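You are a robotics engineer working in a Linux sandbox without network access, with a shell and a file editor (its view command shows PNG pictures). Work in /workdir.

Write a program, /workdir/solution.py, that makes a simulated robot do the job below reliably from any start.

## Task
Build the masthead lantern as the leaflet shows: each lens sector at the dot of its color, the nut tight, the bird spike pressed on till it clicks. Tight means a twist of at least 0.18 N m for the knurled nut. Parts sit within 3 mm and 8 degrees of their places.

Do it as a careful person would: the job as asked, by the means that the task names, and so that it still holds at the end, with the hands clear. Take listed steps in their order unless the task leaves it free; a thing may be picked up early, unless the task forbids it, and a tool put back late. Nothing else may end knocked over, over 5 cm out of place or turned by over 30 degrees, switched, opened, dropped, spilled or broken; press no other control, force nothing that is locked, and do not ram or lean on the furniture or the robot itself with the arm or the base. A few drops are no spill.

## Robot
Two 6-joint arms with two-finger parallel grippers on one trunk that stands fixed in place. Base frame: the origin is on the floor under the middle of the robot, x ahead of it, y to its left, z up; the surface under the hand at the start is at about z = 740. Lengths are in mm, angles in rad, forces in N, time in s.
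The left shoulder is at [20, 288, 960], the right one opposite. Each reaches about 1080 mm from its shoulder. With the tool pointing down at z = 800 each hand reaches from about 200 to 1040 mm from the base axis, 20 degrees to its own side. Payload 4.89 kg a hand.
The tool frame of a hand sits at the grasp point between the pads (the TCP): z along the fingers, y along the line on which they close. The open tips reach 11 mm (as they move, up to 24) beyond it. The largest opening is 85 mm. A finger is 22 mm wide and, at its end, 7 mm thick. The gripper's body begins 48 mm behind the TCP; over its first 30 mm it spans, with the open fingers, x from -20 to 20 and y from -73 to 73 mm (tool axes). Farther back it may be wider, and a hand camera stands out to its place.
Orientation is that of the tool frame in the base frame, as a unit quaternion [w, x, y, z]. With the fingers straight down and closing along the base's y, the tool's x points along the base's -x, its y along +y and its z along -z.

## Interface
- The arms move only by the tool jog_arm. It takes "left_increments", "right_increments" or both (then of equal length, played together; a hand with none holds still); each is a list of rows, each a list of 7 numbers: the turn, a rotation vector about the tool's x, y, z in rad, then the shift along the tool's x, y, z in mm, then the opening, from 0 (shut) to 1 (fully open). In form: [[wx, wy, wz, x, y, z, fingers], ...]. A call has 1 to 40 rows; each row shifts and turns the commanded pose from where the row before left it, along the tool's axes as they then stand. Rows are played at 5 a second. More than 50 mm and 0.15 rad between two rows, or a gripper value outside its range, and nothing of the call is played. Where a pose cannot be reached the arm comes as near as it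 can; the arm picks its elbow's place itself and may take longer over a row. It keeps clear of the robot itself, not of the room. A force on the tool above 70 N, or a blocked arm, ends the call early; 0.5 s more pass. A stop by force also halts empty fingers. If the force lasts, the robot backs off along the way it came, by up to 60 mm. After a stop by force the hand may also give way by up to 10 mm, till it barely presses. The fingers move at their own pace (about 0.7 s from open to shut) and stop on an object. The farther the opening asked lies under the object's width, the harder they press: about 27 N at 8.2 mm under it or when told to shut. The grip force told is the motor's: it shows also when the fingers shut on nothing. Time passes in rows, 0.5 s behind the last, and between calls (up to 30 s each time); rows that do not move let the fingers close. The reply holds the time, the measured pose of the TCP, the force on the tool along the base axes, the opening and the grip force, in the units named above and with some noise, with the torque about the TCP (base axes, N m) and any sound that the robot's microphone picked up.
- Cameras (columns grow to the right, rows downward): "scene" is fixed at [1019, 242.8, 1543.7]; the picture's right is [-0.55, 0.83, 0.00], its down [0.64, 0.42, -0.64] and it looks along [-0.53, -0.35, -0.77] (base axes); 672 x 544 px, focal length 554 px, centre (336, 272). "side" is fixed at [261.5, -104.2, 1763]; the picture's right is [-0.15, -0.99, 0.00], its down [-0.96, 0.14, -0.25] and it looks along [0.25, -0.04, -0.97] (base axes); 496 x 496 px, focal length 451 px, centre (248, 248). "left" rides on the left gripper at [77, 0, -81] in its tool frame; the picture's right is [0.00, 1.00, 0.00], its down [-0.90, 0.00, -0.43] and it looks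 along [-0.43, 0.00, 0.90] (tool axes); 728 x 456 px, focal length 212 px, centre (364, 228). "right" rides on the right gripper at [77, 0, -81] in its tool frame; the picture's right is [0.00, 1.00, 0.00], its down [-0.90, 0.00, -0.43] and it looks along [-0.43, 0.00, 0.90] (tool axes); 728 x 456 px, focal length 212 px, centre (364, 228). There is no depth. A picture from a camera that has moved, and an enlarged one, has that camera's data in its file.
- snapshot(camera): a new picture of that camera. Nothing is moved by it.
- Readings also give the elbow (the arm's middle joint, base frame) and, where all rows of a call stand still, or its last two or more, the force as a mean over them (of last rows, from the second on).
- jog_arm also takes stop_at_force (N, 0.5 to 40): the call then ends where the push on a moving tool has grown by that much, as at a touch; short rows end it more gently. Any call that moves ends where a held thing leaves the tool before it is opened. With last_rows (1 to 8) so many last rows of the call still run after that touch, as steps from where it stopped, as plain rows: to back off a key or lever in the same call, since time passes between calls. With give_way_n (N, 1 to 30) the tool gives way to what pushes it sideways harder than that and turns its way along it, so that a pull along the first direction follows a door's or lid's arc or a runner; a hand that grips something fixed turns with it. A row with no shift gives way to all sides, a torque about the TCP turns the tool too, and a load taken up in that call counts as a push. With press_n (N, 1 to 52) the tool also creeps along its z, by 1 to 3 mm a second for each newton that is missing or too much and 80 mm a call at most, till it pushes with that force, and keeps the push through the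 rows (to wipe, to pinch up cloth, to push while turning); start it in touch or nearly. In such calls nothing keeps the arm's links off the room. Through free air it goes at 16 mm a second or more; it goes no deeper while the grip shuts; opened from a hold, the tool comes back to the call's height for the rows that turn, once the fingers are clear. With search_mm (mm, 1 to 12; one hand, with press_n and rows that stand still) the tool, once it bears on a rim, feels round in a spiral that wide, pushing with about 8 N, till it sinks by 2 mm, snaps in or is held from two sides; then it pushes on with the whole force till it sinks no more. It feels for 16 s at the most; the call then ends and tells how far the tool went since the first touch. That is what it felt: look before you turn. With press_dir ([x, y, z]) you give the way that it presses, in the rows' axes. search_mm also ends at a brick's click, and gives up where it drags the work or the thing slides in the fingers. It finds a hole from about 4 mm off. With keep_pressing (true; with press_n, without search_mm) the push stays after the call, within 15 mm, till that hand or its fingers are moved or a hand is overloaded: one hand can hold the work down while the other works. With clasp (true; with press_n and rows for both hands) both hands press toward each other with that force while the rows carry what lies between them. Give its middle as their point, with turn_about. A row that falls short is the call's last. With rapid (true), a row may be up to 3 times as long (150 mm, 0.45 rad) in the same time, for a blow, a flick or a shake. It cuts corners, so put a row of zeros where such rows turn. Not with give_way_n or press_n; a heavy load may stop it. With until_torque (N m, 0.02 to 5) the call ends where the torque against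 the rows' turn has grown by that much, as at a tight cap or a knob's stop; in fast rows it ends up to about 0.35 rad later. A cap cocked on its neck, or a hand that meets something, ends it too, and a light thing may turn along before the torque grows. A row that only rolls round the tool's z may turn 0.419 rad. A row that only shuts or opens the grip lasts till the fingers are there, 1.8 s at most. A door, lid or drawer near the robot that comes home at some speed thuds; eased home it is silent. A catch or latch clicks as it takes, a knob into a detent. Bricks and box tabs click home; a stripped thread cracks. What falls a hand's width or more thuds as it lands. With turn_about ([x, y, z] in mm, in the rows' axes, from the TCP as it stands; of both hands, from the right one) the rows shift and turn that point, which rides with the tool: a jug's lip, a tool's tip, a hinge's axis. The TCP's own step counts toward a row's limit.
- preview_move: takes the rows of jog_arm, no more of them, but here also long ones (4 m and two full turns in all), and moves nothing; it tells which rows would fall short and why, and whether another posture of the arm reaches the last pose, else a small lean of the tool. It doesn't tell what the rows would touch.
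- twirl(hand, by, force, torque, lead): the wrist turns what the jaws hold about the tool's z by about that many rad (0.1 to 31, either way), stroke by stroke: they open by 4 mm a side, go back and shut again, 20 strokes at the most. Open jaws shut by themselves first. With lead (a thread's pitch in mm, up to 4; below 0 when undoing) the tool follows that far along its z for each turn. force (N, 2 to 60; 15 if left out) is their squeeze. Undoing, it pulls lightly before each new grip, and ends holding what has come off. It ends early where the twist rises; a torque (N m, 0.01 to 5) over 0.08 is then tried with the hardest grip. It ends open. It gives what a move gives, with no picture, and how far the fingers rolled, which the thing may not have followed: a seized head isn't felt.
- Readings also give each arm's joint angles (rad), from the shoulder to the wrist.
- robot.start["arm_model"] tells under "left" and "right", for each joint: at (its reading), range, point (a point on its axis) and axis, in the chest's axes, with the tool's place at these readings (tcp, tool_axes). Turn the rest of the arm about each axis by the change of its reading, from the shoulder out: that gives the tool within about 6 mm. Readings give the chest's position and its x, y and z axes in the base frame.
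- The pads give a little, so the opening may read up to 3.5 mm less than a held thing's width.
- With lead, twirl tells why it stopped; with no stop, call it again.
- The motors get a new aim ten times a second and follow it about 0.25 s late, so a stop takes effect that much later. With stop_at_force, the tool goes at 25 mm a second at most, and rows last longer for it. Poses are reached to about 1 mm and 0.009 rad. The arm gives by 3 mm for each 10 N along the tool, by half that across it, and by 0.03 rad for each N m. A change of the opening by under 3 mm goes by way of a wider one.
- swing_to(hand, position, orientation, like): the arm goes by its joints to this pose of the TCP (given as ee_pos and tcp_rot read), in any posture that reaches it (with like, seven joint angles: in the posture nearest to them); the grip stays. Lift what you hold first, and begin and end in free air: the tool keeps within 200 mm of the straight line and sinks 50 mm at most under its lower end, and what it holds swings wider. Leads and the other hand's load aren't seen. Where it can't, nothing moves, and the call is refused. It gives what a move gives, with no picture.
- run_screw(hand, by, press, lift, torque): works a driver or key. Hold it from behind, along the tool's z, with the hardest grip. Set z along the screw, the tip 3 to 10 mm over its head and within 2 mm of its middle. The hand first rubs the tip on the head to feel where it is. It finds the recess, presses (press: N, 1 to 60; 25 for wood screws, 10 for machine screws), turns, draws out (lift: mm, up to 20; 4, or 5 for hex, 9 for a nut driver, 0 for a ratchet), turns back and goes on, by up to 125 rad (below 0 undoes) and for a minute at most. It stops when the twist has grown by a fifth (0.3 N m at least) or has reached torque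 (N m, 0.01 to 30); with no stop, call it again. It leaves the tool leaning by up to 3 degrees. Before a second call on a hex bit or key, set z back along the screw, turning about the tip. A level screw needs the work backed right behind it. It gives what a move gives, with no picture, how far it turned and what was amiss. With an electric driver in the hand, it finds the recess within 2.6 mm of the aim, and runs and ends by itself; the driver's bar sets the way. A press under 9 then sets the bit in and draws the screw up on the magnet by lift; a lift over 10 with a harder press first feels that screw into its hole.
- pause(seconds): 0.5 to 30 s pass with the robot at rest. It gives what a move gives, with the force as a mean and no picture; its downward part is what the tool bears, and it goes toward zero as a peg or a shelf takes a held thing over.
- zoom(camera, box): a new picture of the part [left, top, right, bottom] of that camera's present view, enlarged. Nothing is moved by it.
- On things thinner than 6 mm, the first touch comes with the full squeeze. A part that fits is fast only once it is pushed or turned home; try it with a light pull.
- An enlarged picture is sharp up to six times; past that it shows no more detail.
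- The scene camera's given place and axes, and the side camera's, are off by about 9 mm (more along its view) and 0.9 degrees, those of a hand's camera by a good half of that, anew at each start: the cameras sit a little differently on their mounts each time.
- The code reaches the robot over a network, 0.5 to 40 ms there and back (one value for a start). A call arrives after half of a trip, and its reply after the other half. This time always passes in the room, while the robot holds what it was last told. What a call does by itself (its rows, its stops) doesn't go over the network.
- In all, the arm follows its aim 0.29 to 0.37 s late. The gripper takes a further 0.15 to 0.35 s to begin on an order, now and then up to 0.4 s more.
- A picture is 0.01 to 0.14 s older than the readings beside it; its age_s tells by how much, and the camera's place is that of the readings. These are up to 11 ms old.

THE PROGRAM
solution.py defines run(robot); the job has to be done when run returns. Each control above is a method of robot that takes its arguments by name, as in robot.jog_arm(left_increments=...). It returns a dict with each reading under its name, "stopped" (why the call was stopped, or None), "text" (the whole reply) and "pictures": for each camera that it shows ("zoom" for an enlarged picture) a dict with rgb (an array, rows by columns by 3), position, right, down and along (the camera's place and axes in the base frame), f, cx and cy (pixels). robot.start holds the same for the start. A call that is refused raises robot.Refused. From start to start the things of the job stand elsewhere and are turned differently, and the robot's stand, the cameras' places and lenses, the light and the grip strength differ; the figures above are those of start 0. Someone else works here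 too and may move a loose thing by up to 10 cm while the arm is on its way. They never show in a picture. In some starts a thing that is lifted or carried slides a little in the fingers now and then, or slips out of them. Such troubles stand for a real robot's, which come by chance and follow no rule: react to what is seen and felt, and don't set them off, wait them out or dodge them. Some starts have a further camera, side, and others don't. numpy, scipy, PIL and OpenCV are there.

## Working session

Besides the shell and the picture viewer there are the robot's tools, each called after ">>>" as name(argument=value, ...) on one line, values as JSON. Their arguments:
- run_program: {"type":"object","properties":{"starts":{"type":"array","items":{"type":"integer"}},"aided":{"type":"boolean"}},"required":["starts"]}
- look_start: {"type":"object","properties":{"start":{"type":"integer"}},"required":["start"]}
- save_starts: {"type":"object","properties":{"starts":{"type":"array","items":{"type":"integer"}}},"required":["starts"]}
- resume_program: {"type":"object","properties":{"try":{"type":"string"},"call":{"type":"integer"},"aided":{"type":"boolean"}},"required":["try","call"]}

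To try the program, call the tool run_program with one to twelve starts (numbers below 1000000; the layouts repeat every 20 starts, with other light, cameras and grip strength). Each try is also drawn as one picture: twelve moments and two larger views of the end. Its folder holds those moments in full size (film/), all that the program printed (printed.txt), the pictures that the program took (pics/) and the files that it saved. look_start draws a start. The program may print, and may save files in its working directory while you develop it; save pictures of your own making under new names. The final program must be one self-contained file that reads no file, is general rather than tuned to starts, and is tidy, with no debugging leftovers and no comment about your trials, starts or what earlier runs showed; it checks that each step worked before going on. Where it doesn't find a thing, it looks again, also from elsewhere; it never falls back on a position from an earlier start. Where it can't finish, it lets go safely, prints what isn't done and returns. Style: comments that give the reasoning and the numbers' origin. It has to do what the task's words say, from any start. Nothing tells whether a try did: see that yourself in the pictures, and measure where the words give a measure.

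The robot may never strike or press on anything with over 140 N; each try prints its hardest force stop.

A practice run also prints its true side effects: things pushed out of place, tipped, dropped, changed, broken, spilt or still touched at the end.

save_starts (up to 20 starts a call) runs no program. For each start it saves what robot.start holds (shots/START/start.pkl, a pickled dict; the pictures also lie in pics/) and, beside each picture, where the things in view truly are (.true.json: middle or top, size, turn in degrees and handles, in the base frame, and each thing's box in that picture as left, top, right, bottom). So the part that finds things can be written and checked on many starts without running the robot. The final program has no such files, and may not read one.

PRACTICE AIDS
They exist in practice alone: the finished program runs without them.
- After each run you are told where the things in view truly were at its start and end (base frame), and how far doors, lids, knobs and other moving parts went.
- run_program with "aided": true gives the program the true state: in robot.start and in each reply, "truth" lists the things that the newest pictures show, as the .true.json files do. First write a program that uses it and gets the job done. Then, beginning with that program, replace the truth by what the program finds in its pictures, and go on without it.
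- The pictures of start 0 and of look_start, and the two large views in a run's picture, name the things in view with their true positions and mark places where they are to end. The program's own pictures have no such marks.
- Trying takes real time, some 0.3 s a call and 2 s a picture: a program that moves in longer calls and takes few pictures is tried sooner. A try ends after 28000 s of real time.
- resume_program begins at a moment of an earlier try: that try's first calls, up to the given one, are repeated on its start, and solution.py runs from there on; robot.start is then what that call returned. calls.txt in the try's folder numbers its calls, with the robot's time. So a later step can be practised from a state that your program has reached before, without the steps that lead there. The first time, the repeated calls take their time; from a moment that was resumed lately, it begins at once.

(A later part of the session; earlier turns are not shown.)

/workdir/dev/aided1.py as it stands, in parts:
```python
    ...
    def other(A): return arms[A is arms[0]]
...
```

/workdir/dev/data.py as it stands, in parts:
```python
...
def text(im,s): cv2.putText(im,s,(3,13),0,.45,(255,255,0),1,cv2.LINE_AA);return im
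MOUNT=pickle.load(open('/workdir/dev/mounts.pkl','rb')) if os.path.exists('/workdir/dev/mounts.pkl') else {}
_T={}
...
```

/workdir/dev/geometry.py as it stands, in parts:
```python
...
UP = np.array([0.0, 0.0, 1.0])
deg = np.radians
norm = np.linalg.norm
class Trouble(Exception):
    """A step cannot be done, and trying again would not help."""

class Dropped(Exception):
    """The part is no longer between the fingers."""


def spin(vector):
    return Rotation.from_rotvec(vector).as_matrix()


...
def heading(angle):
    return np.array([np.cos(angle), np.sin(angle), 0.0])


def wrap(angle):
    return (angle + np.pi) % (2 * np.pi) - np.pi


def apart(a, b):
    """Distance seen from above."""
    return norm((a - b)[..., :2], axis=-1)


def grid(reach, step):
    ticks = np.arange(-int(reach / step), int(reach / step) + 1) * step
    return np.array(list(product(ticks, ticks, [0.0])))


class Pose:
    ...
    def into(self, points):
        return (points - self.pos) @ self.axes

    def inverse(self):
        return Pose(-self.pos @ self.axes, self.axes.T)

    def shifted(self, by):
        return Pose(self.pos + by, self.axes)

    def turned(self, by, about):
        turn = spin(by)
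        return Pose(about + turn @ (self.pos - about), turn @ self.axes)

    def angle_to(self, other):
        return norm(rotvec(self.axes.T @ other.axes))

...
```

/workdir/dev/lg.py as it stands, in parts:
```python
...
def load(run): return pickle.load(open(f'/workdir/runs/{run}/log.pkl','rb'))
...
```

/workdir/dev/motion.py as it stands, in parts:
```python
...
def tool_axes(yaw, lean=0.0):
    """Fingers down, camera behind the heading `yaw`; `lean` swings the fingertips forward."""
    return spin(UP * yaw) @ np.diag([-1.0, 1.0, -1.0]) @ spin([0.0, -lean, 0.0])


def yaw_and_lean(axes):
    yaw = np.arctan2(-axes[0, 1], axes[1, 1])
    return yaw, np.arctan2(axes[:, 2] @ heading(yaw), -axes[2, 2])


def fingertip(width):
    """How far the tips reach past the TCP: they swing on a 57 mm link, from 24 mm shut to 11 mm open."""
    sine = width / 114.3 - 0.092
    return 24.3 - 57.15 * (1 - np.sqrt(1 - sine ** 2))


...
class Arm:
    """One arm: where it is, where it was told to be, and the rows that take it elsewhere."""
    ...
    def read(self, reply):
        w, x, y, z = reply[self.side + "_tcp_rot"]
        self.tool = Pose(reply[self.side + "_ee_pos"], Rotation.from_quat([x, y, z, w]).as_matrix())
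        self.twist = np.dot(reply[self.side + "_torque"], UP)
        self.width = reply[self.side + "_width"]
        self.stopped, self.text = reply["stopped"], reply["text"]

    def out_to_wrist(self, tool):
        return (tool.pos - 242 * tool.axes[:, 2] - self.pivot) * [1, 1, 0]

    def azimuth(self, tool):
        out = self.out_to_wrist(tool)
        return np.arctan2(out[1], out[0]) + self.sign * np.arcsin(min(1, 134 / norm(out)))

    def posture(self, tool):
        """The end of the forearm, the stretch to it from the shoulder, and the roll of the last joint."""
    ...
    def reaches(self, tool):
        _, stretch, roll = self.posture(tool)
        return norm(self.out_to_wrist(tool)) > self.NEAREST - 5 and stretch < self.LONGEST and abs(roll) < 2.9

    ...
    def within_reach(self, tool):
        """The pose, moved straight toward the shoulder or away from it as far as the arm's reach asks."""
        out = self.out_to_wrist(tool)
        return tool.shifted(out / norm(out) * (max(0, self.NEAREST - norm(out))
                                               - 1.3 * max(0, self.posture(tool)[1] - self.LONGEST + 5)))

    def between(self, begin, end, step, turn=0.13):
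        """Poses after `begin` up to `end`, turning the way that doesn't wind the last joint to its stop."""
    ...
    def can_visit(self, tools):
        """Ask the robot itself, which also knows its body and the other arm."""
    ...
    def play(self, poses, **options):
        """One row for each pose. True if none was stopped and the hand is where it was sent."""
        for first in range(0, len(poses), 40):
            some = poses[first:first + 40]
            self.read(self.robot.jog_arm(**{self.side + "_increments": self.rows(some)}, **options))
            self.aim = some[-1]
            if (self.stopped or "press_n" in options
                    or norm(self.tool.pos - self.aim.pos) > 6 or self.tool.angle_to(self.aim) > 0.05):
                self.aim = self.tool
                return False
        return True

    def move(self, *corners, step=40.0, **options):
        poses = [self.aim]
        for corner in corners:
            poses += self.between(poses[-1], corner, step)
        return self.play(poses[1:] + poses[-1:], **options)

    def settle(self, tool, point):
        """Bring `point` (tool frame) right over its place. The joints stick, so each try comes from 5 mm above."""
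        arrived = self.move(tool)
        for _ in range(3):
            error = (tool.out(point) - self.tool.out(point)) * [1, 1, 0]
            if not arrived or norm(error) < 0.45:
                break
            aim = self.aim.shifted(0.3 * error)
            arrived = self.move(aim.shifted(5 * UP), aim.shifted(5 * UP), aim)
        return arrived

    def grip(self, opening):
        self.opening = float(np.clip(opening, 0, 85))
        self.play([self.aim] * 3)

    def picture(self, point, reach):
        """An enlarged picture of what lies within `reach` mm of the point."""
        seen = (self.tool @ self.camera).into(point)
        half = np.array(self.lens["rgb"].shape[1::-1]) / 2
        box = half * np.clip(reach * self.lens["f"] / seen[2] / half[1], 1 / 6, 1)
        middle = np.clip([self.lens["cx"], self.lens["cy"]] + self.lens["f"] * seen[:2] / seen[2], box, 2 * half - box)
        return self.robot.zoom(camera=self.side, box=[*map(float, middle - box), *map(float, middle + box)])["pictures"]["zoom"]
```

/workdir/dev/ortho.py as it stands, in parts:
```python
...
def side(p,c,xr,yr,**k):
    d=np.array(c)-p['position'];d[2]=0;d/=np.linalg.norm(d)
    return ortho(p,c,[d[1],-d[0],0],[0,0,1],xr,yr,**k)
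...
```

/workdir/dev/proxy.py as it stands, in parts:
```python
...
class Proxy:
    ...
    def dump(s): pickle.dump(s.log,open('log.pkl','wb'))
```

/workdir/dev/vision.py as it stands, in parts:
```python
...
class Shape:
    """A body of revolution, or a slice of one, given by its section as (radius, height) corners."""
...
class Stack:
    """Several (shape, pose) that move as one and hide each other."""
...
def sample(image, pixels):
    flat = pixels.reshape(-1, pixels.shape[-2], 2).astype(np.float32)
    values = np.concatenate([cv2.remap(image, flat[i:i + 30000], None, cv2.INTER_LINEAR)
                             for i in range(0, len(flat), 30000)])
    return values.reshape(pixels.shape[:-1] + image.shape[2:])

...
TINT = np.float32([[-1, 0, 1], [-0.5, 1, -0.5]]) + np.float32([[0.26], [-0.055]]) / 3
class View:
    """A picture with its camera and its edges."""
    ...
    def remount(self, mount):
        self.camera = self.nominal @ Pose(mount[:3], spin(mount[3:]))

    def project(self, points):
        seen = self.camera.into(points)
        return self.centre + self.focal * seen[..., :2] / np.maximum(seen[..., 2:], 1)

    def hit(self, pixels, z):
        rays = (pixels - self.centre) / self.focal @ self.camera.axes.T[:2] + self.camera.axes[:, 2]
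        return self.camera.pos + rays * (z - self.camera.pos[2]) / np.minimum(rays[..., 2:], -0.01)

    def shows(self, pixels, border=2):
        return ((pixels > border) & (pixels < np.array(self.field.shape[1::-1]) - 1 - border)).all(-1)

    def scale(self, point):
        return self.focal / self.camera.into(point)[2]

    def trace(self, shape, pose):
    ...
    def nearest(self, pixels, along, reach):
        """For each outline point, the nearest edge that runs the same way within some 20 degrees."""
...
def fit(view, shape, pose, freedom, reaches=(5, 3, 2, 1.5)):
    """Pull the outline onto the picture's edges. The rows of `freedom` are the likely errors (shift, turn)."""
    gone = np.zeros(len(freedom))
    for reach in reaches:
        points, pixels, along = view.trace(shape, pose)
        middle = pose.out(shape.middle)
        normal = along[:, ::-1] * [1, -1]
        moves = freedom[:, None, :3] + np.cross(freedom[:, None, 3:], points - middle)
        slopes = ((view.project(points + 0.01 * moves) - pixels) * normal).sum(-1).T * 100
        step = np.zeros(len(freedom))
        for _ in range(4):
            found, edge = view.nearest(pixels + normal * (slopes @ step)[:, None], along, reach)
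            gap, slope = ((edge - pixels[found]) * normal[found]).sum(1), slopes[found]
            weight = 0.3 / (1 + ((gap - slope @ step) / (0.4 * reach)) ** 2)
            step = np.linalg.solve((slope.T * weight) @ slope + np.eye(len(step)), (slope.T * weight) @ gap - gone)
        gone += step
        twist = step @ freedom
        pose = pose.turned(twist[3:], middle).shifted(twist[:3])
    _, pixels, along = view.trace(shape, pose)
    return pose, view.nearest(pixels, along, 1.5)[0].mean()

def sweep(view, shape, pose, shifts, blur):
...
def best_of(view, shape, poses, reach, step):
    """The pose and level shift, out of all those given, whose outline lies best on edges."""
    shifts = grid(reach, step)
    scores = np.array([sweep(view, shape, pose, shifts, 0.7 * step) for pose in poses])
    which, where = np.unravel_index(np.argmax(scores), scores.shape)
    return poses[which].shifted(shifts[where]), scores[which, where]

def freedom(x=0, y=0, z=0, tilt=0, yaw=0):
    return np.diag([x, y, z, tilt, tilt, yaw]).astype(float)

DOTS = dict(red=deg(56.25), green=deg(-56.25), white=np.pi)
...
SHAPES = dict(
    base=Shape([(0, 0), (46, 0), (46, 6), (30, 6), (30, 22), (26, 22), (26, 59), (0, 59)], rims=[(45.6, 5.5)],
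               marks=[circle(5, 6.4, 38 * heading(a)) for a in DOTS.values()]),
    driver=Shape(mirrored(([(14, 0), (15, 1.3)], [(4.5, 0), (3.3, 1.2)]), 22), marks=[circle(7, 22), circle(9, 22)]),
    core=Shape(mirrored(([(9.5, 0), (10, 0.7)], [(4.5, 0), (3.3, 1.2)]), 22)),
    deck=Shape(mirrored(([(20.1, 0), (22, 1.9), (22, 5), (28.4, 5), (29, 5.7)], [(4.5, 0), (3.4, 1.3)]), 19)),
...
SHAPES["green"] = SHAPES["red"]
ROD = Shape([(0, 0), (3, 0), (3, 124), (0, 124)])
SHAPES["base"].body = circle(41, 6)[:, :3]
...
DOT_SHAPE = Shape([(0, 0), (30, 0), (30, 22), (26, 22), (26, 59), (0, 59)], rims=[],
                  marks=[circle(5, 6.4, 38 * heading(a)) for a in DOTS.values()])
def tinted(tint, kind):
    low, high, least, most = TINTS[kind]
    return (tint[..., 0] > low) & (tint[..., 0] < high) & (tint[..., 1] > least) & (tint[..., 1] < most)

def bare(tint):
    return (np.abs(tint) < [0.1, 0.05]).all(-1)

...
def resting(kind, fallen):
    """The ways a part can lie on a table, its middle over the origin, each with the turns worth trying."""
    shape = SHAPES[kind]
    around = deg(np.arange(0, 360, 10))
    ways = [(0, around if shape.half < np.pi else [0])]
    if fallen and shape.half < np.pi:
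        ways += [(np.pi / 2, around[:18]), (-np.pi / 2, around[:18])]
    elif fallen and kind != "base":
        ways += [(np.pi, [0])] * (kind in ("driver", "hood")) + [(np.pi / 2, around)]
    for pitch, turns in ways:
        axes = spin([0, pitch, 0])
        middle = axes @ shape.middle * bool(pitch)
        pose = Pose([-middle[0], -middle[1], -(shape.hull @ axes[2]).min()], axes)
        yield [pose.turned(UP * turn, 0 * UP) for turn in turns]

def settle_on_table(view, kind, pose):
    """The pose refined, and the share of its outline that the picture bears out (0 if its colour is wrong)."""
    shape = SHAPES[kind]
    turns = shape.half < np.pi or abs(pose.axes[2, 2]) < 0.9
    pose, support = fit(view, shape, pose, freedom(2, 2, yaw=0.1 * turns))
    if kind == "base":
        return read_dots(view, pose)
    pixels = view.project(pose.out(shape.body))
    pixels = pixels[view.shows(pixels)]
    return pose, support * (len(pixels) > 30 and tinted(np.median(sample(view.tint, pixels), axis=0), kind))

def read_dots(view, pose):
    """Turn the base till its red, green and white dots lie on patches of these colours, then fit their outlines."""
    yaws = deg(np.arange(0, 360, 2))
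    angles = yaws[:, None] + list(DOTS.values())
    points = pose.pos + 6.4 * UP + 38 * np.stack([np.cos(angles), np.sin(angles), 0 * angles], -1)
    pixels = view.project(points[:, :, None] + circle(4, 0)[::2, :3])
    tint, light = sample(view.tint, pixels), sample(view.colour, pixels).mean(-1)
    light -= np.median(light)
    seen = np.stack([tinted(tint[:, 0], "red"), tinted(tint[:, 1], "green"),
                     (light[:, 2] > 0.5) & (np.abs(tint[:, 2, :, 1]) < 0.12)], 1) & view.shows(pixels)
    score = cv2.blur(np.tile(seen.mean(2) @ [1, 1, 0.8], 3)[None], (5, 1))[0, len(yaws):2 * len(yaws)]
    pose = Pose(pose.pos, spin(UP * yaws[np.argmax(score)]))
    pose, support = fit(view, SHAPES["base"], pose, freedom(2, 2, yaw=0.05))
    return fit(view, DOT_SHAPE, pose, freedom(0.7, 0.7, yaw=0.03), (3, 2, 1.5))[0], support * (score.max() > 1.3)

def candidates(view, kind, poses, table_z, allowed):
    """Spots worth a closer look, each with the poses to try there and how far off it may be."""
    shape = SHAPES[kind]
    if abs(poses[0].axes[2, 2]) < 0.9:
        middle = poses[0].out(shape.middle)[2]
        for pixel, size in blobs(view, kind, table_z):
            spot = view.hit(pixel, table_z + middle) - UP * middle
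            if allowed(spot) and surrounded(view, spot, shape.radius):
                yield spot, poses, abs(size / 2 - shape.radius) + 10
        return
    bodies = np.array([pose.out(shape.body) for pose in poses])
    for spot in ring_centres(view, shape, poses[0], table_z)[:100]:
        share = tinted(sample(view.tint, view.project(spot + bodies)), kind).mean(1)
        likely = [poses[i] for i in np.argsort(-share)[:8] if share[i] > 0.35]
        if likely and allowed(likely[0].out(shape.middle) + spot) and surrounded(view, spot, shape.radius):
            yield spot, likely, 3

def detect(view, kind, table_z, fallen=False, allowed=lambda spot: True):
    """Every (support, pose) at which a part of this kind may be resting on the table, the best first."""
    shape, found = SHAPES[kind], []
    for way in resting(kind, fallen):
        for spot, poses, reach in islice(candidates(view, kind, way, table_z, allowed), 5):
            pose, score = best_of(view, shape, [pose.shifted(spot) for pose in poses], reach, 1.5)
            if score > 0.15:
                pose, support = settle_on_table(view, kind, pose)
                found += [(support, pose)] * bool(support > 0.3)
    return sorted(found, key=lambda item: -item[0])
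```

```bash
cd /workdir/dev; python - <<'E'
s=open('motion.py').read()
s=s.replace('''            if (self.stopped or "press_n" in options
                    or norm(self.tool.pos - self.aim.pos) > 6 or self.tool.angle_to(self.aim) > 0.05):
                self.aim = self.tool
                return False
        return True
''','''            miss = max(norm(self.tool.pos - self.aim.pos), 100 * self.tool.angle_to(self.aim))
            if self.stopped or miss > 1.8:
                self.aim = self.tool
            if self.stopped or miss > 6:
                return False
        return True
''')
s=s.replace('''    def settle(self''','''    def touch(self, by, force, step=5.0):
        """Move straight till something pushes back with this force. True if the move was stopped."""
        begin = self.aim
        self.move(begin.shifted(by), step=step, stop_at_force=force)
        if self.stopped:
            self.aim = begin.shifted(by * ((self.tool.pos - begin.pos) @ by) / (by @ by))
        return bool(self.stopped)

    def settle(self''')
s=s.replace("error = (tool.out(point) - self.tool.out(point)) * [1, 1, 0]","error = tool.out(point) - self.tool.out(point)").replace("norm(error) < 0.45","norm(error * [1, 1, 0.6]) < 0.5")
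open('motion.py','w').write(s)
E
cat > job.py <<'E'
from vision import *

STEPS = [("driver module", "driver", 10), ("lower lamp core", "core", 32), ("red sector", "red", 16),
         ("green sector", "green", 16), ("white sector", "white", 16), ("middle deck", "deck", 55),
         ("upper lamp core", "core", 74), ("anchor light lens", "anchor", 69), ("hood", "hood", 97),
         ("knurled nut", "nut", 111), ("bird spike", "spike", 125)]
TIP_HEIGHT = dict(driver=10, core=10, deck=4, anchor=16, hood=3.5, nut=2, spike=3, red=40, green=40, white=40)
ROD_TOP, POST_TOP = 134, 59
TIGHT = 0.26


@dataclass(eq=False)
class Part:
    name: str
    kind: str
    seat: float
    pose: Pose = None
    seated: bool = False

    def __post_init__(self):
        self.shape = SHAPES[self.kind]
        self.sector = self.kind in DOTS
        self.width = 2 * self.shape.radius * np.sin(min(self.shape.half, np.pi / 2))
        self.place = Pose(UP * self.seat, spin(UP * DOTS.get(self.kind, 0)))

    @property
    def middle(self):
        return self.pose.out(self.shape.middle)

    def tilt(self, pose):
        rise = pose.axes[2, 2] if self.kind in ONE_WAY_UP else abs(pose.axes[2, 2])
        return np.arccos(np.clip(rise, -1, 1))


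class Bench:
    """What is on the table, as the hand cameras see it, and how to move the hands clear of it."""

    def __init__(self, robot):
        self.arms = [Arm(robot, "left"), Arm(robot, "right")]
        self.parts = [Part(*step) for step in STEPS]
        self.table_z, self.base = 740.0, None
        self.leaflet, self.free_spots = np.zeros((0, 4)), np.zeros((0, 3))
        self.busy_arm = self.arms[1]
        self.held = self.hold = None

    def obstacles(self, but=None, shy=0):
        """Upright cylinders (x, y, radius, top) around everything on the table."""
        found = [self.leaflet]
        if self.base is not None:
            top = max([POST_TOP] + [part.seat + part.shape.height for part in self.parts if part.seated])
            found += [[(*self.base.pos[:2], radius + shy, self.table_z + height)
                       for radius, height in ((46, 6), (30, min(top, 111)), (13 if top > 111 else 3, max(top, ROD_TOP)))]]
        for part in self.parts:
            if part.pose is not None and not part.seated and part is not but and part is not self.held:
                hull = part.pose.out(part.shape.hull)
                found.append([(*part.middle[:2], apart(hull, part.middle).max(), hull[:, 2].max())])
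        return np.vstack(found)

    @staticmethod
    def gaps(points, obstacles):
        near = obstacles[apart(obstacles, points[0]) < 400]
        return apart(points[:, None], near) - near[:, 2], points[:, 2:] - near[:, 3]

    def room(self, arm, tool, opening, but=None):
        """The least distance from the hand to anything on the table, up to 15 mm; below 0 if it meets the table."""
        points = arm.hull(tool, opening)
        if points[:, 2].min() < self.table_z + 0.4:
            return -1
        return np.maximum(*self.gaps(points, self.obstacles(but))).min(initial=15)

    def route(self, arm, goal):
        """Corners of a way that is only as high as the things under it ask."""
        way = [arm.aim] + [arm.within_reach(pose) for pose in arm.between(arm.aim, goal, 30)[:-1]] + [goal]
        obstacles, heights = self.obstacles(shy=40), []
        for tool in way:
            points = arm.hull(tool, arm.opening)
            if self.held:
                points = np.vstack([points, (tool @ self.hold).out(self.held.shape.hull[::5])])
            beside, above = self.gaps(points, obstacles)
            heights.append(tool.pos[2] + max(self.table_z + 62 - points[:, 2].min(),
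                                             12 - above[beside < 25].min(initial=1e3)))
        heights[0], heights[-1] = max(heights[0], arm.aim.pos[2]), max(heights[-1], goal.pos[2])
        index = np.arange(len(way))
        heights = (heights - 25 * np.maximum(abs(index - index[:, None]) - 1, 0)).max(1)
        return [tool.shifted(UP * (z - tool.pos[2])) for tool, z in zip(way, heights)] + [goal]

    def travel(self, arm, goal):
        for _ in range(2):
            arrived = arm.move(*self.route(arm, goal), step=45)
            self.check_grip(arm)
            if arrived:
                return
        raise Blocked(f"the {arm.side} arm cannot get to {goal.pos.round()}")

    def check_grip(self, arm):
        if self.held and arm is self.busy_arm and arm.width < self.held.width - 6:
            raise Dropped

    def park(self, arm):
        spot = Pose([660, 520 * arm.sign, self.table_z + 530], tool_axes(0))
        if norm(arm.tool.pos - spot.pos) > 10:
            self.travel(arm, spot)

    def use(self, arm):
        self.park(self.arms[arm is self.arms[0]])
        self.busy_arm = arm

    def view(self, arm, point, reach):
        return View(arm.picture(point, reach), arm.mount, arm.table_tint)

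    def look_from_above(self, arm, point, height):
        self.use(arm)
        self.travel(arm, arm.within_reach(Pose([point[0] + 20, point[1], self.table_z + height], tool_axes(0))))
        return arm.picture(np.array([*point[:2], self.table_z]), 170)

    def survey(self, shift=0):
        """Overlapping pictures of all the table within reach, each arm on its own side."""
        views = []
        for arm in sorted(self.arms, key=lambda arm: arm is not self.busy_arm):
            tiles = [(x, 150) for x in (290, 510, 730)] + [(x, 430) for x in (730, 510, 290)]
            pictures = [self.look_from_above(arm, (x + shift, (y + shift) * arm.sign), 370) for x, y in tiles]
            tints = np.vstack([np.log(p["rgb"][::6, ::6].reshape(-1, 3) + np.float32(12)) @ TINT.T for p in pictures])
            arm.table_tint = np.median(tints, axis=0)
            arm.table_tint = np.median(tints[bare(tints - arm.table_tint)], axis=0)
            views += [(arm, View(picture, arm.mount, arm.table_tint)) for picture in pictures]
        return views

    def map_table(self, views):
        """Large patches that aren't table are the floor or the leaflet, which leans back by 30 degrees."""
        cells = np.stack(np.meshgrid(np.arange(150, 1000, 10), np.arange(-700, 701, 10), indexing="ij"), -1)
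        cells = np.dstack([cells, np.full(cells.shape[:2], self.table_z)])
        seen, covered = np.zeros((2, *cells.shape[:2]), np.uint8)
        for view in views:
            pixels = view.project(cells)
            seen |= view.shows(pixels)
            covered |= view.shows(pixels) & ~bare(sample(view.tint, pixels))
        covered = cv2.morphologyEx(covered, cv2.MORPH_CLOSE, np.ones((3, 3)))
        leaflet = cv2.morphologyEx(covered, cv2.MORPH_OPEN, np.ones((5, 15)), borderValue=0) * (cells[..., 0] > 500)
        behind = 10 * np.cumsum(leaflet, axis=0)
        some = (leaflet > 0) & (behind < 200) & (behind % 20 == 10) & (cells[..., 1] % 20 == 0)
        self.leaflet = np.c_[cells[some][:, :2], np.full(some.sum(), 12),
                             self.table_z + np.minimum(20 + 1.7 * behind[some], 250)]
        edges = cv2.morphologyEx(covered | 1 - seen, cv2.MORPH_OPEN, np.ones((11, 11)))
        clear = cv2.dilate(edges | leaflet, np.ones((15, 15))) == 0
        self.free_spots = cells[::3, ::3][clear[::3, ::3]]

    def identify(self, views, fallen):
        """Share the sightings out among the loose parts, the clearest first. A white sector is like a piece of
        the anchor lens, so it comes last."""
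        loose = [part for part in self.parts if not part.seated]
        for part in loose:
            part.pose = None
        sightings = [(support - (kind == "white"), kind, pose) for view in views for kind in {p.kind for p in loose}
                     for support, pose in detect(view, kind, self.table_z, fallen) if support > 0.42]
        for _, kind, pose in sorted(sightings, key=lambda sighting: -sighting[0]):
            part = next((p for p in loose if p.kind == kind and p.pose is None), None)
            if part and self.vacant(pose.out(part.shape.middle), part):
                part.pose = pose

    def vacant(self, spot, part):
        others = [(other.middle, other.shape.radius + 5) for other in self.parts
                  if other.pose is not None and other is not part and not other.seated]
        return all(apart(spot, middle) > radius for middle, radius in others + [(self.base.pos, 46)])

    def explore(self):
        for shift in (0, 70, -50):
            views = self.survey(shift)
            found = [hit for _, view in views for hit in detect(view, "base", self.table_z)]
            if found:
                break
        else:
            raise Trouble("the lantern base is nowhere to be seen")
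        self.base = max(found, key=lambda hit: hit[0])[1]
        self.map_table([view for _, view in views])
        for arm in sorted(self.arms, key=lambda arm: arm is not self.busy_arm):
            self.calibrate(arm)
        for arm, view in views:
            view.remount(arm.mount)
        self.map_table([view for _, view in views])
        self.identify([view for _, view in views], fallen=False)

    def calibrate(self, arm):
        """Find how the camera really sits on the hand from the base's three dots, seen from all round."""
        self.use(arm)
        for _ in range(3):
            sightings = []
            for turn, lean, away, aside in ((0, 0, 300, 0), (0, 0, 190, 100), (100, -25, 190, 0), (100, 20, 190, 0),
                                            (0, 0, 170, 0), (-100, 20, 190, 0), (-100, -25, 190, 0), (0, 0, 190, -100)):
                axes = tool_axes(arm.azimuth(Pose(self.base.pos, tool_axes(0))) + deg(turn), deg(lean))
                tool = arm.within_reach(Pose(self.base.pos + axes @ [0, aside, -away], axes))
                while self.room(arm, tool, arm.opening) < 15:
                    tool = arm.within_reach(tool.shifted(20 * UP))
                if not (arm.reaches(tool) and arm.can_visit([tool])):
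                    continue
                self.travel(arm, tool)
                view = self.view(arm, self.base.pos, 85)
                found = detect(view, "base", self.table_z, allowed=lambda spot: apart(spot, self.base.pos) < 30)
                if found:
                    sightings += [(view, *dot) for dot in locate_dots(view, found[0][1])]
                else:
                    self.search_base(arm)
                    sightings = [s for s in sightings if apart(s[0].hit(s[2], self.table_z), self.base.out(s[1])) < 25]
            if len(sightings) >= 12:
                mount, base, spread = adjust(sightings, self.base)
                if spread < 0.3:
                    arm.mount, self.base, self.table_z = mount, base, base.pos[2]
                    return
        raise Trouble(f"the {arm.side} camera cannot be calibrated")

    def wide_views(self, arm, point):
        for shift in ((0, 0), (-110, 0), (0, 130), (110, 0), (0, -130)):
            yield View(self.look_from_above(arm, point[:2] + shift, 290), arm.mount, arm.table_tint)

    def search_base(self, arm):
        for view in self.wide_views(arm, self.base.pos):
            found = detect(view, "base", self.table_z, allowed=lambda spot: apart(spot, self.base.pos) < 200)
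            if found:
                self.base = found[0][1]
                return
        raise Trouble("the lantern base is no longer to be seen")

    def search(self, part, near):
        """Look for a part around where it last was, then all over the table."""
        part.pose = None
        for view in self.wide_views(self.busy_arm, near) if near is not None else ():
            found = detect(view, part.kind, self.table_z, True, lambda spot: self.vacant(spot, part))
            if found and found[0][0] > 0.55:
                part.pose = found[0][1]
                return
        for shift in (70, -50):
            self.identify([view for _, view in self.survey(shift)], fallen=True)
            if part.pose is not None:
                return
        raise Trouble(f"the {part.name} is nowhere to be seen")

    def track_base(self, arm):
        """Measure the base anew with what is built on it; returns the view, or None if it isn't where it was."""
        view = self.view(arm, self.base.pos + 20 * UP, 85)
        stack = Stack([(SHAPES["base"], Pose(0 * UP)), (ROD, Pose(10 * UP))]
                      + [(part.shape, part.place) for part in self.parts if part.seated and not part.sector])
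        pose, _ = best_of(view, stack, [self.base], 8, 1)
        pose, _ = fit(view, stack, turn_to_dots(view, pose, deg(40))[0], freedom(2, 2, yaw=0.05))
        pose, _ = fit(view, DOT_SHAPE, pose, freedom(0.7, 0.7, yaw=0.03), (3, 2, 1.5))
        if support(view, stack, pose) < 0.35 or turn_to_dots(view, pose, deg(4))[1] < 0.3:
            return None
        self.base = pose
        return view


class Builder(Bench):
    def grips(self, arm, part):
        """Poses in which the hand can take the part, each with a handicap."""
        pose, shape, tip = part.pose, part.shape, fingertip(part.width)
        across = 24.5 * np.cos(shape.half) * part.sector
        if part.tilt(pose) < 0.5:
            ahead = arm.azimuth(Pose(pose.pos, tool_axes(0)))
            ways = ([(pose.yaw + np.pi, deg(15), 0), (pose.yaw, deg(-15), 2)] if part.sector else
                    [(ahead + turn, 0, 2 * abs(turn)) for turn in deg(np.arange(-105, 106, 15))])
            for yaw, lean, handicap in ways:
                axes = tool_axes(yaw, lean)
                yield Pose(pose.out(np.array([across, 0, TIP_HEIGHT[part.kind]])) - tip * axes[:, 2], axes), handicap
            return
        axis = pose.axes[:, 2]
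        yaws = deg(np.arange(0, 360, 45)) if abs(axis[2]) > 0.9 else np.arctan2(axis[1], axis[0]) + np.array([0, np.pi])
        length = 15 if part.kind == "spike" else shape.height
        for yaw, lean, share in product(yaws, deg(np.arange(-60, 61, 15)), (0.5, 0.25, 0.75)):
            axes = tool_axes(yaw, lean)
            tool = Pose(pose.out(np.array([across, 0, share * length])) - (tip - 9) * axes[:, 2], axes)
            lowest = tool.pos[2] + tip * axes[2, 2] - 11 * abs(axes[2, 0])
            yield tool.shifted(UP * max(0, self.table_z + 1 - lowest)), 3 * abs(abs(lean) - deg(40)) + 8 * abs(share - 0.5)

    def seats(self, arm, part, hold):
        """Where the part can be brought on the base: round parts may be turned any way."""
        seat = self.base @ part.place
        if part.sector:
            return [seat]
        ahead = arm.azimuth(Pose(seat.pos, tool_axes(0))) - yaw_and_lean(hold.axes.T)[0]
        return [Pose(seat.pos, spin(UP * (ahead + turn))) for turn in deg([0, 30, -30, 60, -60, 90, -90])]

    def parking_places(self, arm, part, hold, tool):
        """Free places within both arms' reach, for the part stood up or a quarter turn nearer to that."""
        obstacles = self.obstacles(but=part)
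        free = (apart(self.free_spots[:, None], obstacles) - obstacles[:, 2]).min(1)
        score = np.minimum(free, 90) - 0.1 * apart(self.free_spots, np.array([500, 0, 0]))
        lean, tilt = yaw_and_lean(tool.axes)[1], part.tilt(tool @ hold)
        for spot, turn, tip in product(self.free_spots[np.argsort(-score)[:6]], deg([0, 40, -40, 80, -80]),
                                       deg([0] if tilt < 0.5 else [90, -90])):
            axes = tool_axes(turn, lean + tip) @ hold.axes
            if abs(lean + tip) < deg(70) and part.tilt(Pose(spot, axes)) < max(0.5, tilt - 1):
                middle = axes @ part.shape.middle
                yield Pose(spot - [*middle[:2], (part.shape.hull @ axes[2]).min()], axes)

    def reachable(self, arm, part, hold, goals, lift):
        for goal in goals:
            tool = goal @ hold.inverse()
            if arm.reaches(tool) and arm.reaches(tool.shifted(UP * lift)):
                if self.room(arm, tool.shifted(UP * (lift > 60) * 40), part.width + 10, part) > 3:
                    return goal

    def plan(self, part):
        """Arm, grip and whether the part goes straight to the base or is first put down at a better place."""
        options = []
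        for arm in self.arms:
            for tool, handicap in self.grips(arm, part):
                if arm.reaches(tool) and arm.reaches(tool.shifted(60 * UP)):
                    room = self.room(arm, tool, part.width + 16, part)
                    options += [(room - handicap + 4 * (arm is self.busy_arm), arm, tool)] * bool(room > 1)
        options.sort(key=lambda option: -option[0])
        for direct in (True, False) if part.tilt(part.pose) < 0.5 else (False,):
            for _, arm, tool in options:
                hold = tool.inverse() @ part.pose
                lift = ROD_TOP + 14 - part.seat if direct else 60
                goals = self.seats(arm, part, hold) if direct else self.parking_places(arm, part, hold, tool)
                goal = self.reachable(arm, part, hold, goals, lift)
                if goal:
                    self.use(arm)
                    there = goal @ hold.inverse()
                    if arm.can_visit([tool.shifted(60 * UP), tool, there.shifted(lift * UP), there]):
                        return arm, tool, direct
        raise Trouble(f"the {part.name} lies where no hand can take it")

    def pick(self, arm, part, tool):
        """False if the part turned out to be elsewhere or the fingers missed it."""
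        arm.opening = min(85, part.width + 16)
        self.travel(arm, tool.shifted(60 * UP))
        before, middle = part.pose, part.middle
        found = detect(self.view(arm, middle, 55), part.kind, self.table_z, part.tilt(before) > 0.5,
                       lambda spot: self.vacant(spot, part))
        if not found or found[0][0] < 0.5:
            self.search(part, middle)
            return False
        part.pose = found[0][1]
        planned, tool = tool, min((tool for tool, _ in self.grips(arm, part)),
                                  key=lambda other: norm(other.pos - tool.pos) + 100 * other.angle_to(tool))
        if norm(tool.pos - planned.pos) > 8 or tool.angle_to(planned) > 0.2 or self.room(arm, tool, arm.opening, part) < 1:
            return False
        drop = part.pose.out(part.shape.hull)[:, 2].max() + 4 - arm.hull(tool, arm.opening)[:, 2].min()
        arm.settle(tool.shifted(drop * UP), 0 * UP)
        if not arm.touch(-drop * UP, 6):
            arm.grip(0)
            if abs(arm.width - part.width + 1) < 4:
                self.held, self.hold = part, arm.tool.inverse() @ part.pose
                self.hold.pos[1] -= self.hold.out(part.shape.middle)[1]
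                return True
        self.let_go(arm, part.width + 16)
        return False

    def let_go(self, arm, opening):
        self.held = None
        arm.grip(opening)
        for _ in range(2):
            if arm.move(arm.aim.shifted(-25 * arm.aim.axes[:, 2]), step=10):
                break

    def measure_hold(self, arm):
        """How the part really sits between the fingers: it may have slid or turned on the way."""
        part, pose = self.held, arm.tool @ self.hold
        self.check_grip(arm)
        middle = pose.out(part.shape.middle)
        view = self.view(arm, middle, 38)
        turns = deg(np.arange(-20, 21, 4)) if part.sector else [0]
        pose, _ = best_of(view, part.shape, [pose.turned(UP * turn, middle) for turn in turns], 4, 0.7)
        pose, share = fit(view, part.shape, pose, freedom(1, 1, 0.2, 0.02, 0.1 * part.sector), (8, 5, 3, 2))
        if share > 0.45:
            self.hold = (view.nominal @ arm.camera.inverse()).inverse() @ pose

    def bottom(self, arm):
        return (arm.tool @ self.hold).pos[2] - self.table_z

    def tool_for(self, goal):
        """The hand's pose that brings the held part there; a tilt too small to be sure of is left alone."""
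        tool = goal @ self.hold.inverse()
        level = Pose(tool.pos, tool_axes(yaw_and_lean(tool.axes)[0], yaw_and_lean(self.busy_arm.aim.axes)[1]))
        return level.shifted(goal.pos - level.out(self.hold.pos)) if level.angle_to(tool) < 0.03 else tool

    def put_down(self, arm):
        part = self.held
        goal = self.reachable(arm, part, self.hold, self.parking_places(arm, part, self.hold, arm.aim), 60)
        if goal is None:
            raise Trouble(f"there is no room to put the {part.name} down")
        self.travel(arm, self.tool_for(goal).shifted(62 * UP))
        arm.move(arm.aim.shifted(-52 * UP), step=20)
        arm.touch(-12 * UP, 3, 2)
        self.check_grip(arm)
        part.pose = arm.tool @ self.hold
        self.let_go(arm, part.width + 16)
        self.search(part, part.middle)

    def hover_over_base(self, arm, part):
        """Carry the part over its seat and measure both. Returns the seat, or None if that is out of reach."""
        for _ in range(4):
            lift = ROD_TOP + 14 - part.seat
            seat = self.reachable(arm, part, self.hold, self.seats(arm, part, self.hold), lift)
            if seat is None:
                return None
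            self.travel(arm, self.tool_for(seat).shifted(lift * UP))
            before = self.base
            if self.track_base(arm):
                self.measure_hold(arm)
                return self.base @ before.inverse() @ seat
            self.search_base(arm)
        raise Trouble("the lantern base cannot be measured")

    def thread_on_rod(self, arm, part, seat):
        """True once the part is down the rod as far as the hand can follow it."""
        tool = self.tool_for(seat)
        arm.settle(tool.shifted(UP * (ROD_TOP + 4 - part.seat)), self.hold.pos)
        lowest = max(self.table_z + 90, tool.pos[2] - (3 if part.kind == "spike" else 1))
        near_enough = max(lowest + 1.5, tool.pos[2] + (8 if part.kind == "nut" else 1.5))
        for force in (5, 8):
            arm.touch(UP * (lowest - arm.aim.pos[2]), force)
            self.check_grip(arm)
            if arm.tool.pos[2] < near_enough:
                return True
        return False

    def lower_into_groove(self, arm, part, seat):
        """True once the sector's foot is in the groove."""
        outward = 3 * seat.axes[:, 0]
        arm.move(self.tool_for(seat).shifted(outward + 52 * UP), step=25)
        if arm.touch(-40 * UP, 5):
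            self.check_grip(arm)
            return False
        self.measure_hold(arm)
        arm.settle(self.tool_for(seat).shifted(9 * UP), self.hold.out(np.array([21.0, 0, 0])))
        arm.touch(UP * (18.3 - self.bottom(arm)), 3, 1.5)
        self.check_grip(arm)
        return self.bottom(arm) < 20.8

    def mount(self, arm, part):
        for _ in range(4):
            seat = self.hover_over_base(arm, part)
            if seat is None:
                return self.put_down(arm)
            if (self.lower_into_groove if part.sector else self.thread_on_rod)(arm, part, seat):
                self.let_go(arm, arm.width + 9)
                return self.check_seat(arm, part)
            arm.move(arm.aim.shifted(UP * (ROD_TOP + 14 - self.bottom(arm))), step=10)
        raise Trouble(f"the {part.name} does not go into its place")

    def inspect_base(self, arm):
        for _ in range(3):
            axes = tool_axes(*yaw_and_lean(arm.aim.axes))
            arm.opening = 85
            self.travel(arm, arm.within_reach(Pose(self.base.pos + 205 * UP, axes)))
            view = self.track_base(arm)
            if view:
                return view
            self.search_base(arm)
        raise Trouble("the lantern base cannot be measured")

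    def check_seat(self, arm, part):
        view = self.inspect_base(arm)
        seat = self.base @ part.place.shifted(6 * UP * (part.kind == "nut"))
        pose, share = fit(view, part.shape, seat, freedom(0.7, 0.7, 1.5, 0.04, 0.04 * part.sector))
        top = part.shape.middle + UP * part.shape.height / 2
        print(part.name, round(share, 2), seat.into(pose.out(top)) - top)
        part.seated = True

    def install(self, part):
        near = None
        for _ in range(12):
            try:
                if part.pose is None:
                    self.search(part, near)
                arm, tool, direct = self.plan(part)
                if self.pick(arm, part, tool):
                    self.mount(arm, part) if direct else self.put_down(arm)
            except Dropped:
                print(f"The {part.name} slipped from the fingers.")
                near, part.pose = (self.busy_arm.tool.pos + part.middle) / 2, None
                self.let_go(self.busy_arm, part.width + 16)
            if part.seated:
                return
        raise Trouble(f"the {part.name} could not be put in place")

    def tighten(self, nut):
        """Turn the nut in strokes while pressing down on it, so that the table's friction holds the loose base."""
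        arm, proofs = self.busy_arm, 0
        for _ in range(20):
            ahead = arm.azimuth(Pose(self.base.pos, tool_axes(0)))
            begin = Pose(self.base.pos + UP * (nut.seat + 3 + fingertip(nut.width)), tool_axes(ahead + 2))
            arm.opening = nut.width + 14
            self.travel(arm, begin.shifted(30 * UP))
            self.track_base(arm)
            begin.pos[:2] = self.base.pos[:2]
            arm.settle(begin.shifted(15 * UP), 0 * UP)
            arm.touch(-15 * UP, 5)
            arm.grip(0)
            begin = arm.aim
            arm.play([begin.turned(-0.1 * row * UP, begin.pos) for row in range(1, 41)], press_n=15, until_torque=TIGHT)
            arm.aim = arm.tool
            stopped, rolled = arm.stopped, wrap(begin.yaw - arm.tool.yaw - 2) + 2
            print("stroke", round(rolled, 2), arm.twist, round(arm.tool.pos[2] - begin.pos[2], 1), round(np.degrees(self.base.yaw), 1), arm.width)
            self.let_go(arm, nut.width + 14)
            proofs += bool(stopped)
            if proofs == 2:
                return
        raise Trouble("the nut does not get tight")

    def build(self):
        self.explore()
        for part in self.parts:
            self.install(part)
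            if part.kind == "nut":
                self.tighten(part)
        self.park(self.busy_arm)


def run(robot):
    builder = Builder(robot)
    builder.build()
E
python - <<'E'
s=open('/workdir/dev/geometry.py').read()
s=s.replace('class Dropped(Exception):','class Blocked(Trouble):\n    """An arm did not get where it was sent."""\n\n\nclass Dropped(Exception):')
open('/workdir/dev/geometry.py','w').write(s)
s=open('/workdir/dev/vision.py').read()
s=s.replace('''    _, pixels, along = view.trace(shape, pose)
    return pose, view.nearest(pixels, along, 1.5)[0].mean()
''','''    return pose, support(view, shape, pose)

def support(view, shape, pose):
    """The share of the outline that lies on edges."""
    _, pixels, along = view.trace(shape, pose)
    return view.nearest(pixels, along, 1.5)[0].mean()
''')
i=s.index("def settle_on_table");j=s.index("def candidates")
s=s[:i]+'''def settle_on_table(view, kind, pose):
    """The pose refined, and its support (0 if the colour is wrong)."""
    shape = SHAPES[kind]
    turns = shape.half < np.pi or abs(pose.axes[2, 2]) < 0.9
    pose, share = fit(view, shape, pose, freedom(2, 2, yaw=0.1 * turns))
    if kind == "base":
        pose, dots = turn_to_dots(view, pose, np.pi)
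        pose, share = fit(view, shape, pose, freedom(2, 2, yaw=0.05))
        return pose, share * (dots > 1.1)
    pixels = view.project(pose.out(shape.body))
    pixels = pixels[view.shows(pixels)]
    return pose, share * (len(pixels) > 30 and tinted(np.median(sample(view.tint, pixels), axis=0), kind))

def turn_to_dots(view, pose, reach):
    """Turn the base till its dots lie on red, green and white patches; also tells about how many do."""
    yaws = pose.yaw + np.arange(-reach, reach, deg(1))
    angles = yaws[:, None] + list(DOTS.values())
    points = pose.pos + 6.4 * UP + 38 * np.stack([np.cos(angles), np.sin(angles), 0 * angles], -1)
    pixels = view.project(points[:, :, None] + grid(3.5, 1.75))
    tint = sample(view.tint, pixels)
    flange = np.percentile(sample(view.colour, view.project(pose.out(SHAPES["base"].body))).mean(-1), 35)
    white = (sample(view.colour, pixels[:, 2]).mean(-1) > flange + 0.6) & (np.abs(tint[:, 2, :, 1]) < 0.12)
    seen = np.stack([tinted(tint[:, 0], "red"), tinted(tint[:, 1], "green"), white], 1) & view.shows(pixels)
    score = seen.mean(2) @ [1, 1, 0.8]
    best = np.flatnonzero(score > score.max() - 0.05)
    return Pose(pose.pos, spin(UP * yaws[best[len(best) // 2]])), score.max()

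def locate_dots(view, base):
    """Each dot that shows clearly: its place on the base and its pixel."""
    base, _ = fit(view, SHAPES["base"], base, freedom(2, 2, 4, yaw=0.03))
    for angle in DOTS.values():
        place = 38 * heading(angle) + 6.3 * UP
        pose, share = fit(view, DOT, Pose(base.out(place)), freedom(2, 2), (5, 3, 2))
        if share > 0.7:
            yield place, view.project(pose.pos)

def adjust(sightings, base):
    """The camera's mounting error and the base's pose that explain all sightings best, and what is left over (mm)."""
    def misfit(unknowns):
        pose, errors = Pose(unknowns[6:9], spin(UP * unknowns[9])), []
        for view, place, pixel in sightings:
            view.remount(unknowns[:6])
            errors += list((view.project(pose.out(place)) - pixel) / view.scale(pose.out(place)) / 0.1)
        return [*errors, *unknowns[:3] / 4, *unknowns[3:6] / 0.01]

    best = least_squares(misfit, [0] * 6 + [*base.pos, base.yaw], x_scale=[1] * 3 + [0.01] * 3 + [1] * 3 + [0.01],
                         loss="soft_l1")
    return best.x[:6], Pose(best.x[6:9], spin(UP * best.x[9])), 0.1 * np.percentile(np.abs(best.fun[:-6]), 85)

'''+s[j:]
s=s.replace('''                pose, support = settle_on_table(view, kind, pose)
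                found += [(support, pose)] * bool(support > 0.3)''','''                pose, share = settle_on_table(view, kind, pose)
                if share > 0.3:
                    found.append((share - 0.1 * (pose.axes[2, 2] < -0.9), pose))''')
s=s.replace('''[(np.pi, [0])] * (kind in ("driver", "hood"))''','''[(np.pi, [0])] * (kind in ONE_WAY_UP and kind != "spike")''')
s=s.replace("ROD = Shape(",'ONE_WAY_UP = "driver", "hood", "spike"\nDOT = Shape([(0, 0), (5, 0), (5, 0.01)], rims=[(5, 0)])\nROD = Shape(')
open('/workdir/dev/vision.py','w').write(s)
s=open('/workdir/dev/job.py').read()
s=s.replace('''[(support - (kind == "white"), kind, pose) for view''','''[(share - (kind == "white"), kind, pose) for view''').replace("for support, pose in detect(view, kind, self.table_z, fallen) if support > 0.42","for share, pose in detect(view, kind, self.table_z, fallen) if share > 0.42")
open('/workdir/dev/job.py','w').write(s)
E
cat > devwrap.py <<'E'


# ---- practice logging ----
import pickle, sys, time, traceback, builtins
_run = run
class _Proxy:
    def __init__(s, robot):
        s.r = robot; s.start = robot.start; s.Refused = robot.Refused; s.log = []; s.n = 0; s.t = 0; s.truth = robot.start.get('truth')
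    def tag(s):
        f = sys._getframe(2); names = []; part = ''
        while f and f.f_code.co_name not in ('build', 'run'):
            names.append(f.f_code.co_name)
            if f.f_code.co_name == 'install': part = f.f_locals['part'].kind
            f = f.f_back
        return part + ':' + '/'.join(n for n in names[::-1] if n not in ('install', 'play', 'move', 'picture', 'view', '<listcomp>', 'explore', 'mount', 'wrapper'))
    def __getattr__(s, name):
        def f(**k):
            r = getattr(s.r, name)(**k)
            e = {a: b for a, b in r.items() if a not in ('pictures', 'text')}
            e['msg'] = ' | '.join(l for l in r['text'].split('\n') if not l.startswith(('left_', 'right_', 'chest', 't:')))
            e['call'] = name; e['args'] = {a: (b if not a.endswith('increments') else len(b)) for a, b in k.items()}; e['tag'] = s.tag()
            s.t = r.get('t', s.t)
            for c, p in (r.get('pictures') or {}).items():
                s.n += 1; fn = f'i{s.n:03d}.jpg'; cv2.imwrite(fn, p['rgb'][..., ::-1], [cv2.IMWRITE_JPEG_QUALITY, 97])
                e['pic'] = {a: b for a, b in p.items() if a != 'rgb'}; e['pic']['file'] = fn
                arm = s.b.arms[k['camera'] == 'right']
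                e.update(side=arm.side, mount=arm.mount, tint=arm.table_tint, pos=arm.tool.pos, axes=arm.tool.axes)
            if 'truth' in r: s.truth = r['truth']
            s.log.append(e); return r
        return f
    def note(s, *a, **k):
        s.log.append(dict(call='note', tag=s.tag(), t=s.t, msg=' '.join(str(x) for x in a), **k))
def run(robot):
    global print
    np.set_printoptions(precision=2, suppress=True)
    R = _Proxy(robot); t0 = time.process_time()
    print = R.note
    init = Builder.__init__
    def grab(self, robot): init(self, robot); R.b = self
    Builder.__init__ = grab
    def spy(name, show):
        inner = globals()[name]
        def wrapper(*a, **k):
            out = inner(*a, **k); msg = show(a, out)
            if msg: R.note('#' + name, msg)
            return out
        globals()[name] = wrapper
    def pp(p): return f'{p.pos.round(1)} y{np.degrees(p.yaw):.1f} zz{p.axes[2, 2]:.2f}'
    spy('detect', lambda a, o: o and a[1] + ' ' + '; '.join(f'{s:.2f} {pp(p)}' for s, p in o[:2]))
    spy('adjust', lambda a, o: f'{len(a[0])} {o[0][:3]} {np.degrees(o[0][3:])} {pp(o[1])} {o[2]:.2f}')
    def spym(name, show):
        inner = getattr(Builder, name)
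        def wrapper(self, *a, **k):
            out = inner(self, *a, **k); R.note('#' + name, show(self, a, out), base=(self.base.pos, self.base.axes), hold=self.hold and (self.hold.pos, self.hold.axes)); return out
        setattr(Builder, name, wrapper)
    spym('track_base', lambda b, a, o: f'{bool(o)} {pp(b.base)}')
    spym('measure_hold', lambda b, a, o: f'{b.hold.pos} {pp(a[0].tool @ b.hold)}')
    spym('plan', lambda b, a, o: f'{o[0].side} {o[1].pos.round()} {np.degrees(yaw_and_lean(o[1].axes)).round()} {o[2]}')
    spym('identify', lambda b, a, o: '; '.join(f'{p.kind} {p.pose and p.middle.round()}' for p in b.parts if not p.seated))
    spym('lower_into_groove', lambda b, a, o: f'{o} {b.bottom(a[0]):.1f}')
    spym('thread_on_rod', lambda b, a, o: f'{o} {b.bottom(a[0]):.1f}')
    try:
        if 'experiment' in globals(): experiment(R, Builder(R))
        else: _run(R)
    except Exception as e:
        R.note('EXC', traceback.format_exc()); builtins.print('EXC', repr(e)[:80])
    builtins.print('t', round(R.t), 'cpu', round(time.process_time() - t0), 'pics', R.n)
    pickle.dump(R.log, open('log.pkl', 'wb'))
E
cat > build.py <<'E'
import sys,re
d='/workdir/dev/'
s='\n\n'.join(re.sub(r'^from (geometry|motion|vision) import \*\n+','',open(d+f).read(),flags=re.M) for f in('geometry.py','motion.py','vision.py','job.py'))
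if 'final' not in sys.argv: s+=open(d+'devwrap.py').read()+''.join(open(d+f).read() for f in sys.argv[1:])
open('/workdir/solution.py','w').write(s);compile(s,'s','exec');print(len(s.split('\n')),'lines')
E
python build.py; df -h /workdir | tail -1; du -sh ../runs
```

```text
1204 lines
/dev/vda        252G  2.2G   80G   3% /
666M	../runs
```

```bash
cd /workdir/dev; cat > fake.py <<'E'
import sys,pickle,json,glob,time,traceback
sys.path.insert(0,'/workdir/dev')
import job
from job import *
np.set_printoptions(precision=1,suppress=True,linewidth=170)
def kindof(name):
    for k in SHAPES:
        if k in name.split(): return k
class Fake:
    class Refused(Exception): pass
    def __init__(s,n):
        s.start=pickle.load(open(f'/workdir/shots/{n}/start.pkl','rb'));s.state=dict(s.start);s.rows=0;s.b=None;s.worst=99
    def jog_arm(s,**k):
        side='left' if 'left_increments' in k else 'right';rows=k[side+'_increments'];assert len(rows)<=40
        w,x,y,z=s.state[side+'_tcp_rot'];P=Pose(s.state[side+'_ee_pos'],Rotation.from_quat([x,y,z,w]).as_matrix());arm=s.b.arms[side=='right']
        for r in rows:
            assert norm(r[:3])<=.15 and norm(r[3:6])<=50,r
            P=P@Pose(r[3:6],spin(r[:3]));s.rows+=1
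            _,st,roll=arm.posture(P)
            if st>812 or abs(roll)>3 or norm(arm.out_to_wrist(P))<295 and s.rows>60: s.bad.add((side,int(st/10)*10,round(roll),int(norm(arm.out_to_wrist(P))/10)*10))
        x,y,z,w=Rotation.from_matrix(P.axes).as_quat();op=rows[-1][6]*85
        s.state.update({side+'_tcp_rot':[w,x,y,z],side+'_ee_pos':P.pos,side+'_width':max(op,s.part.width-1) if op==0 else op,'stopped':'x' if 'until_torque' in k else None});return s.state
    def preview_move(s,**k):
        rows=list(k.values())[0]
        if len(rows)>40 or sum(norm(r[3:6]) for r in rows)>4000 or sum(norm(r[:3]) for r in rows)>12.5: s.bad.add('preview')
        return dict(text='every row')
def setup(n):
    R=Fake(n);R.bad=set();B=Builder(R);R.b=B;T=[]
    for f in glob.glob(f'/workdir/shots/{n}/**/*.true.json',recursive=True):
        j=json.load(open(f));j=j if isinstance(j,list) else list(j.values())[-1]
        T+=[t for t in j if all(t['centre']!=u['centre'] for u in T)]
    for t in T:
        k=kindof(t['name']);c=np.array(t['centre'])
        if t['name']=='leaflet':
            nn=heading(deg(t['yaw']+90));e=np.cross(UP,nn)
            B.leaflet=np.array([(*(c+nn*(d-96)+e*s)[:2],12,740+min(20+1.7*d,250)) for s in range(-210,211,20) for d in range(10,200,20)]);continue
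        ax=spin(UP*deg(t['yaw']-90*(k=='base'))*(k in DOTS or k=='base'));p=c-ax@SHAPES[k].middle;p[2]=740
        if k=='base': B.base=Pose(p,ax)
        else: next(q for q in B.parts if q.kind==k and q.pose is None).pose=Pose(p,ax)
    sp=np.array([(x,y,740.) for x in range(380,800,30) for y in range(-400,400,30)]);B.free_spots=sp[apart(sp[:,None],B.leaflet).min(1)>75] if len(B.leaflet) else sp
    B.view=lambda *a:None;B.track_base=lambda a:True;B.measure_hold=lambda a:None
    def cs(arm,part): B.inspect_base(arm);part.seated=True
    B.check_seat=cs
    def search(part,near):
        if part.tilt(part.pose)<.1 and part.pose.axes[2,2]<0: part.pose=part.pose@Pose(UP*part.shape.height,spin([np.pi,0,0]))
        if part.tilt(part.pose)<.1 and not part.sector: part.pose=Pose(part.pose.pos)
    B.search=search;job.detect=lambda *a:[(1,R.part.pose)];job.print=lambda *a:None
    plan=B.plan;R.out=[]
    def p2(part):
        o=plan(part);R.out.append(o[0].side[0]+('' if o[2] else '*')+(f'({part.kind})' if B.room(o[0],o[1],part.width+16,part)<6 else ''));return o
    B.plan=p2
    return R,B
def one(n):
    R,B=setup(n);t0=time.time()
    try:
        for part in B.parts:
            R.part=part
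            if part.pose is None: R.out.append('?');continue
            B.install(part)
            if part.kind=='nut': B.tighten(part)
    except Trouble as e: R.out.append(str(e))
    return f"{n} {B.base.pos[:2]} {' '.join(R.out)} rows {R.rows} {time.time()-t0:.0f}s {R.bad or ''}"
if __name__=='__main__':
    from multiprocessing import Pool
    with Pool(2) as p:
        for l in p.imap(one,range(20)): print(l[:230])
E
OMP_NUM_THREADS=1 python fake.py 2>&1 | tail -30
```

```text
Traceback (most recent call last):
  File "/workdir/dev/fake.py", line 3, in <module>
    import job
  File "/workdir/dev/job.py", line 1, in <module>
    from vision import *
  File "/workdir/dev/vision.py", line 223, in <module>
    DOT = Shape([(0, 0), (5, 0), (5, 0.01)], rims=[(5, 0)])
  File "/workdir/dev/vision.py", line 37, in __init__
    self.body = np.c_[columns[some] * np.cos(angle), columns[some] * np.sin(angle), rows[some] - 1] / 5
                      ~~~~~~~^^^^^^
IndexError: index 0 is out of bounds for axis 0 with size 0
```

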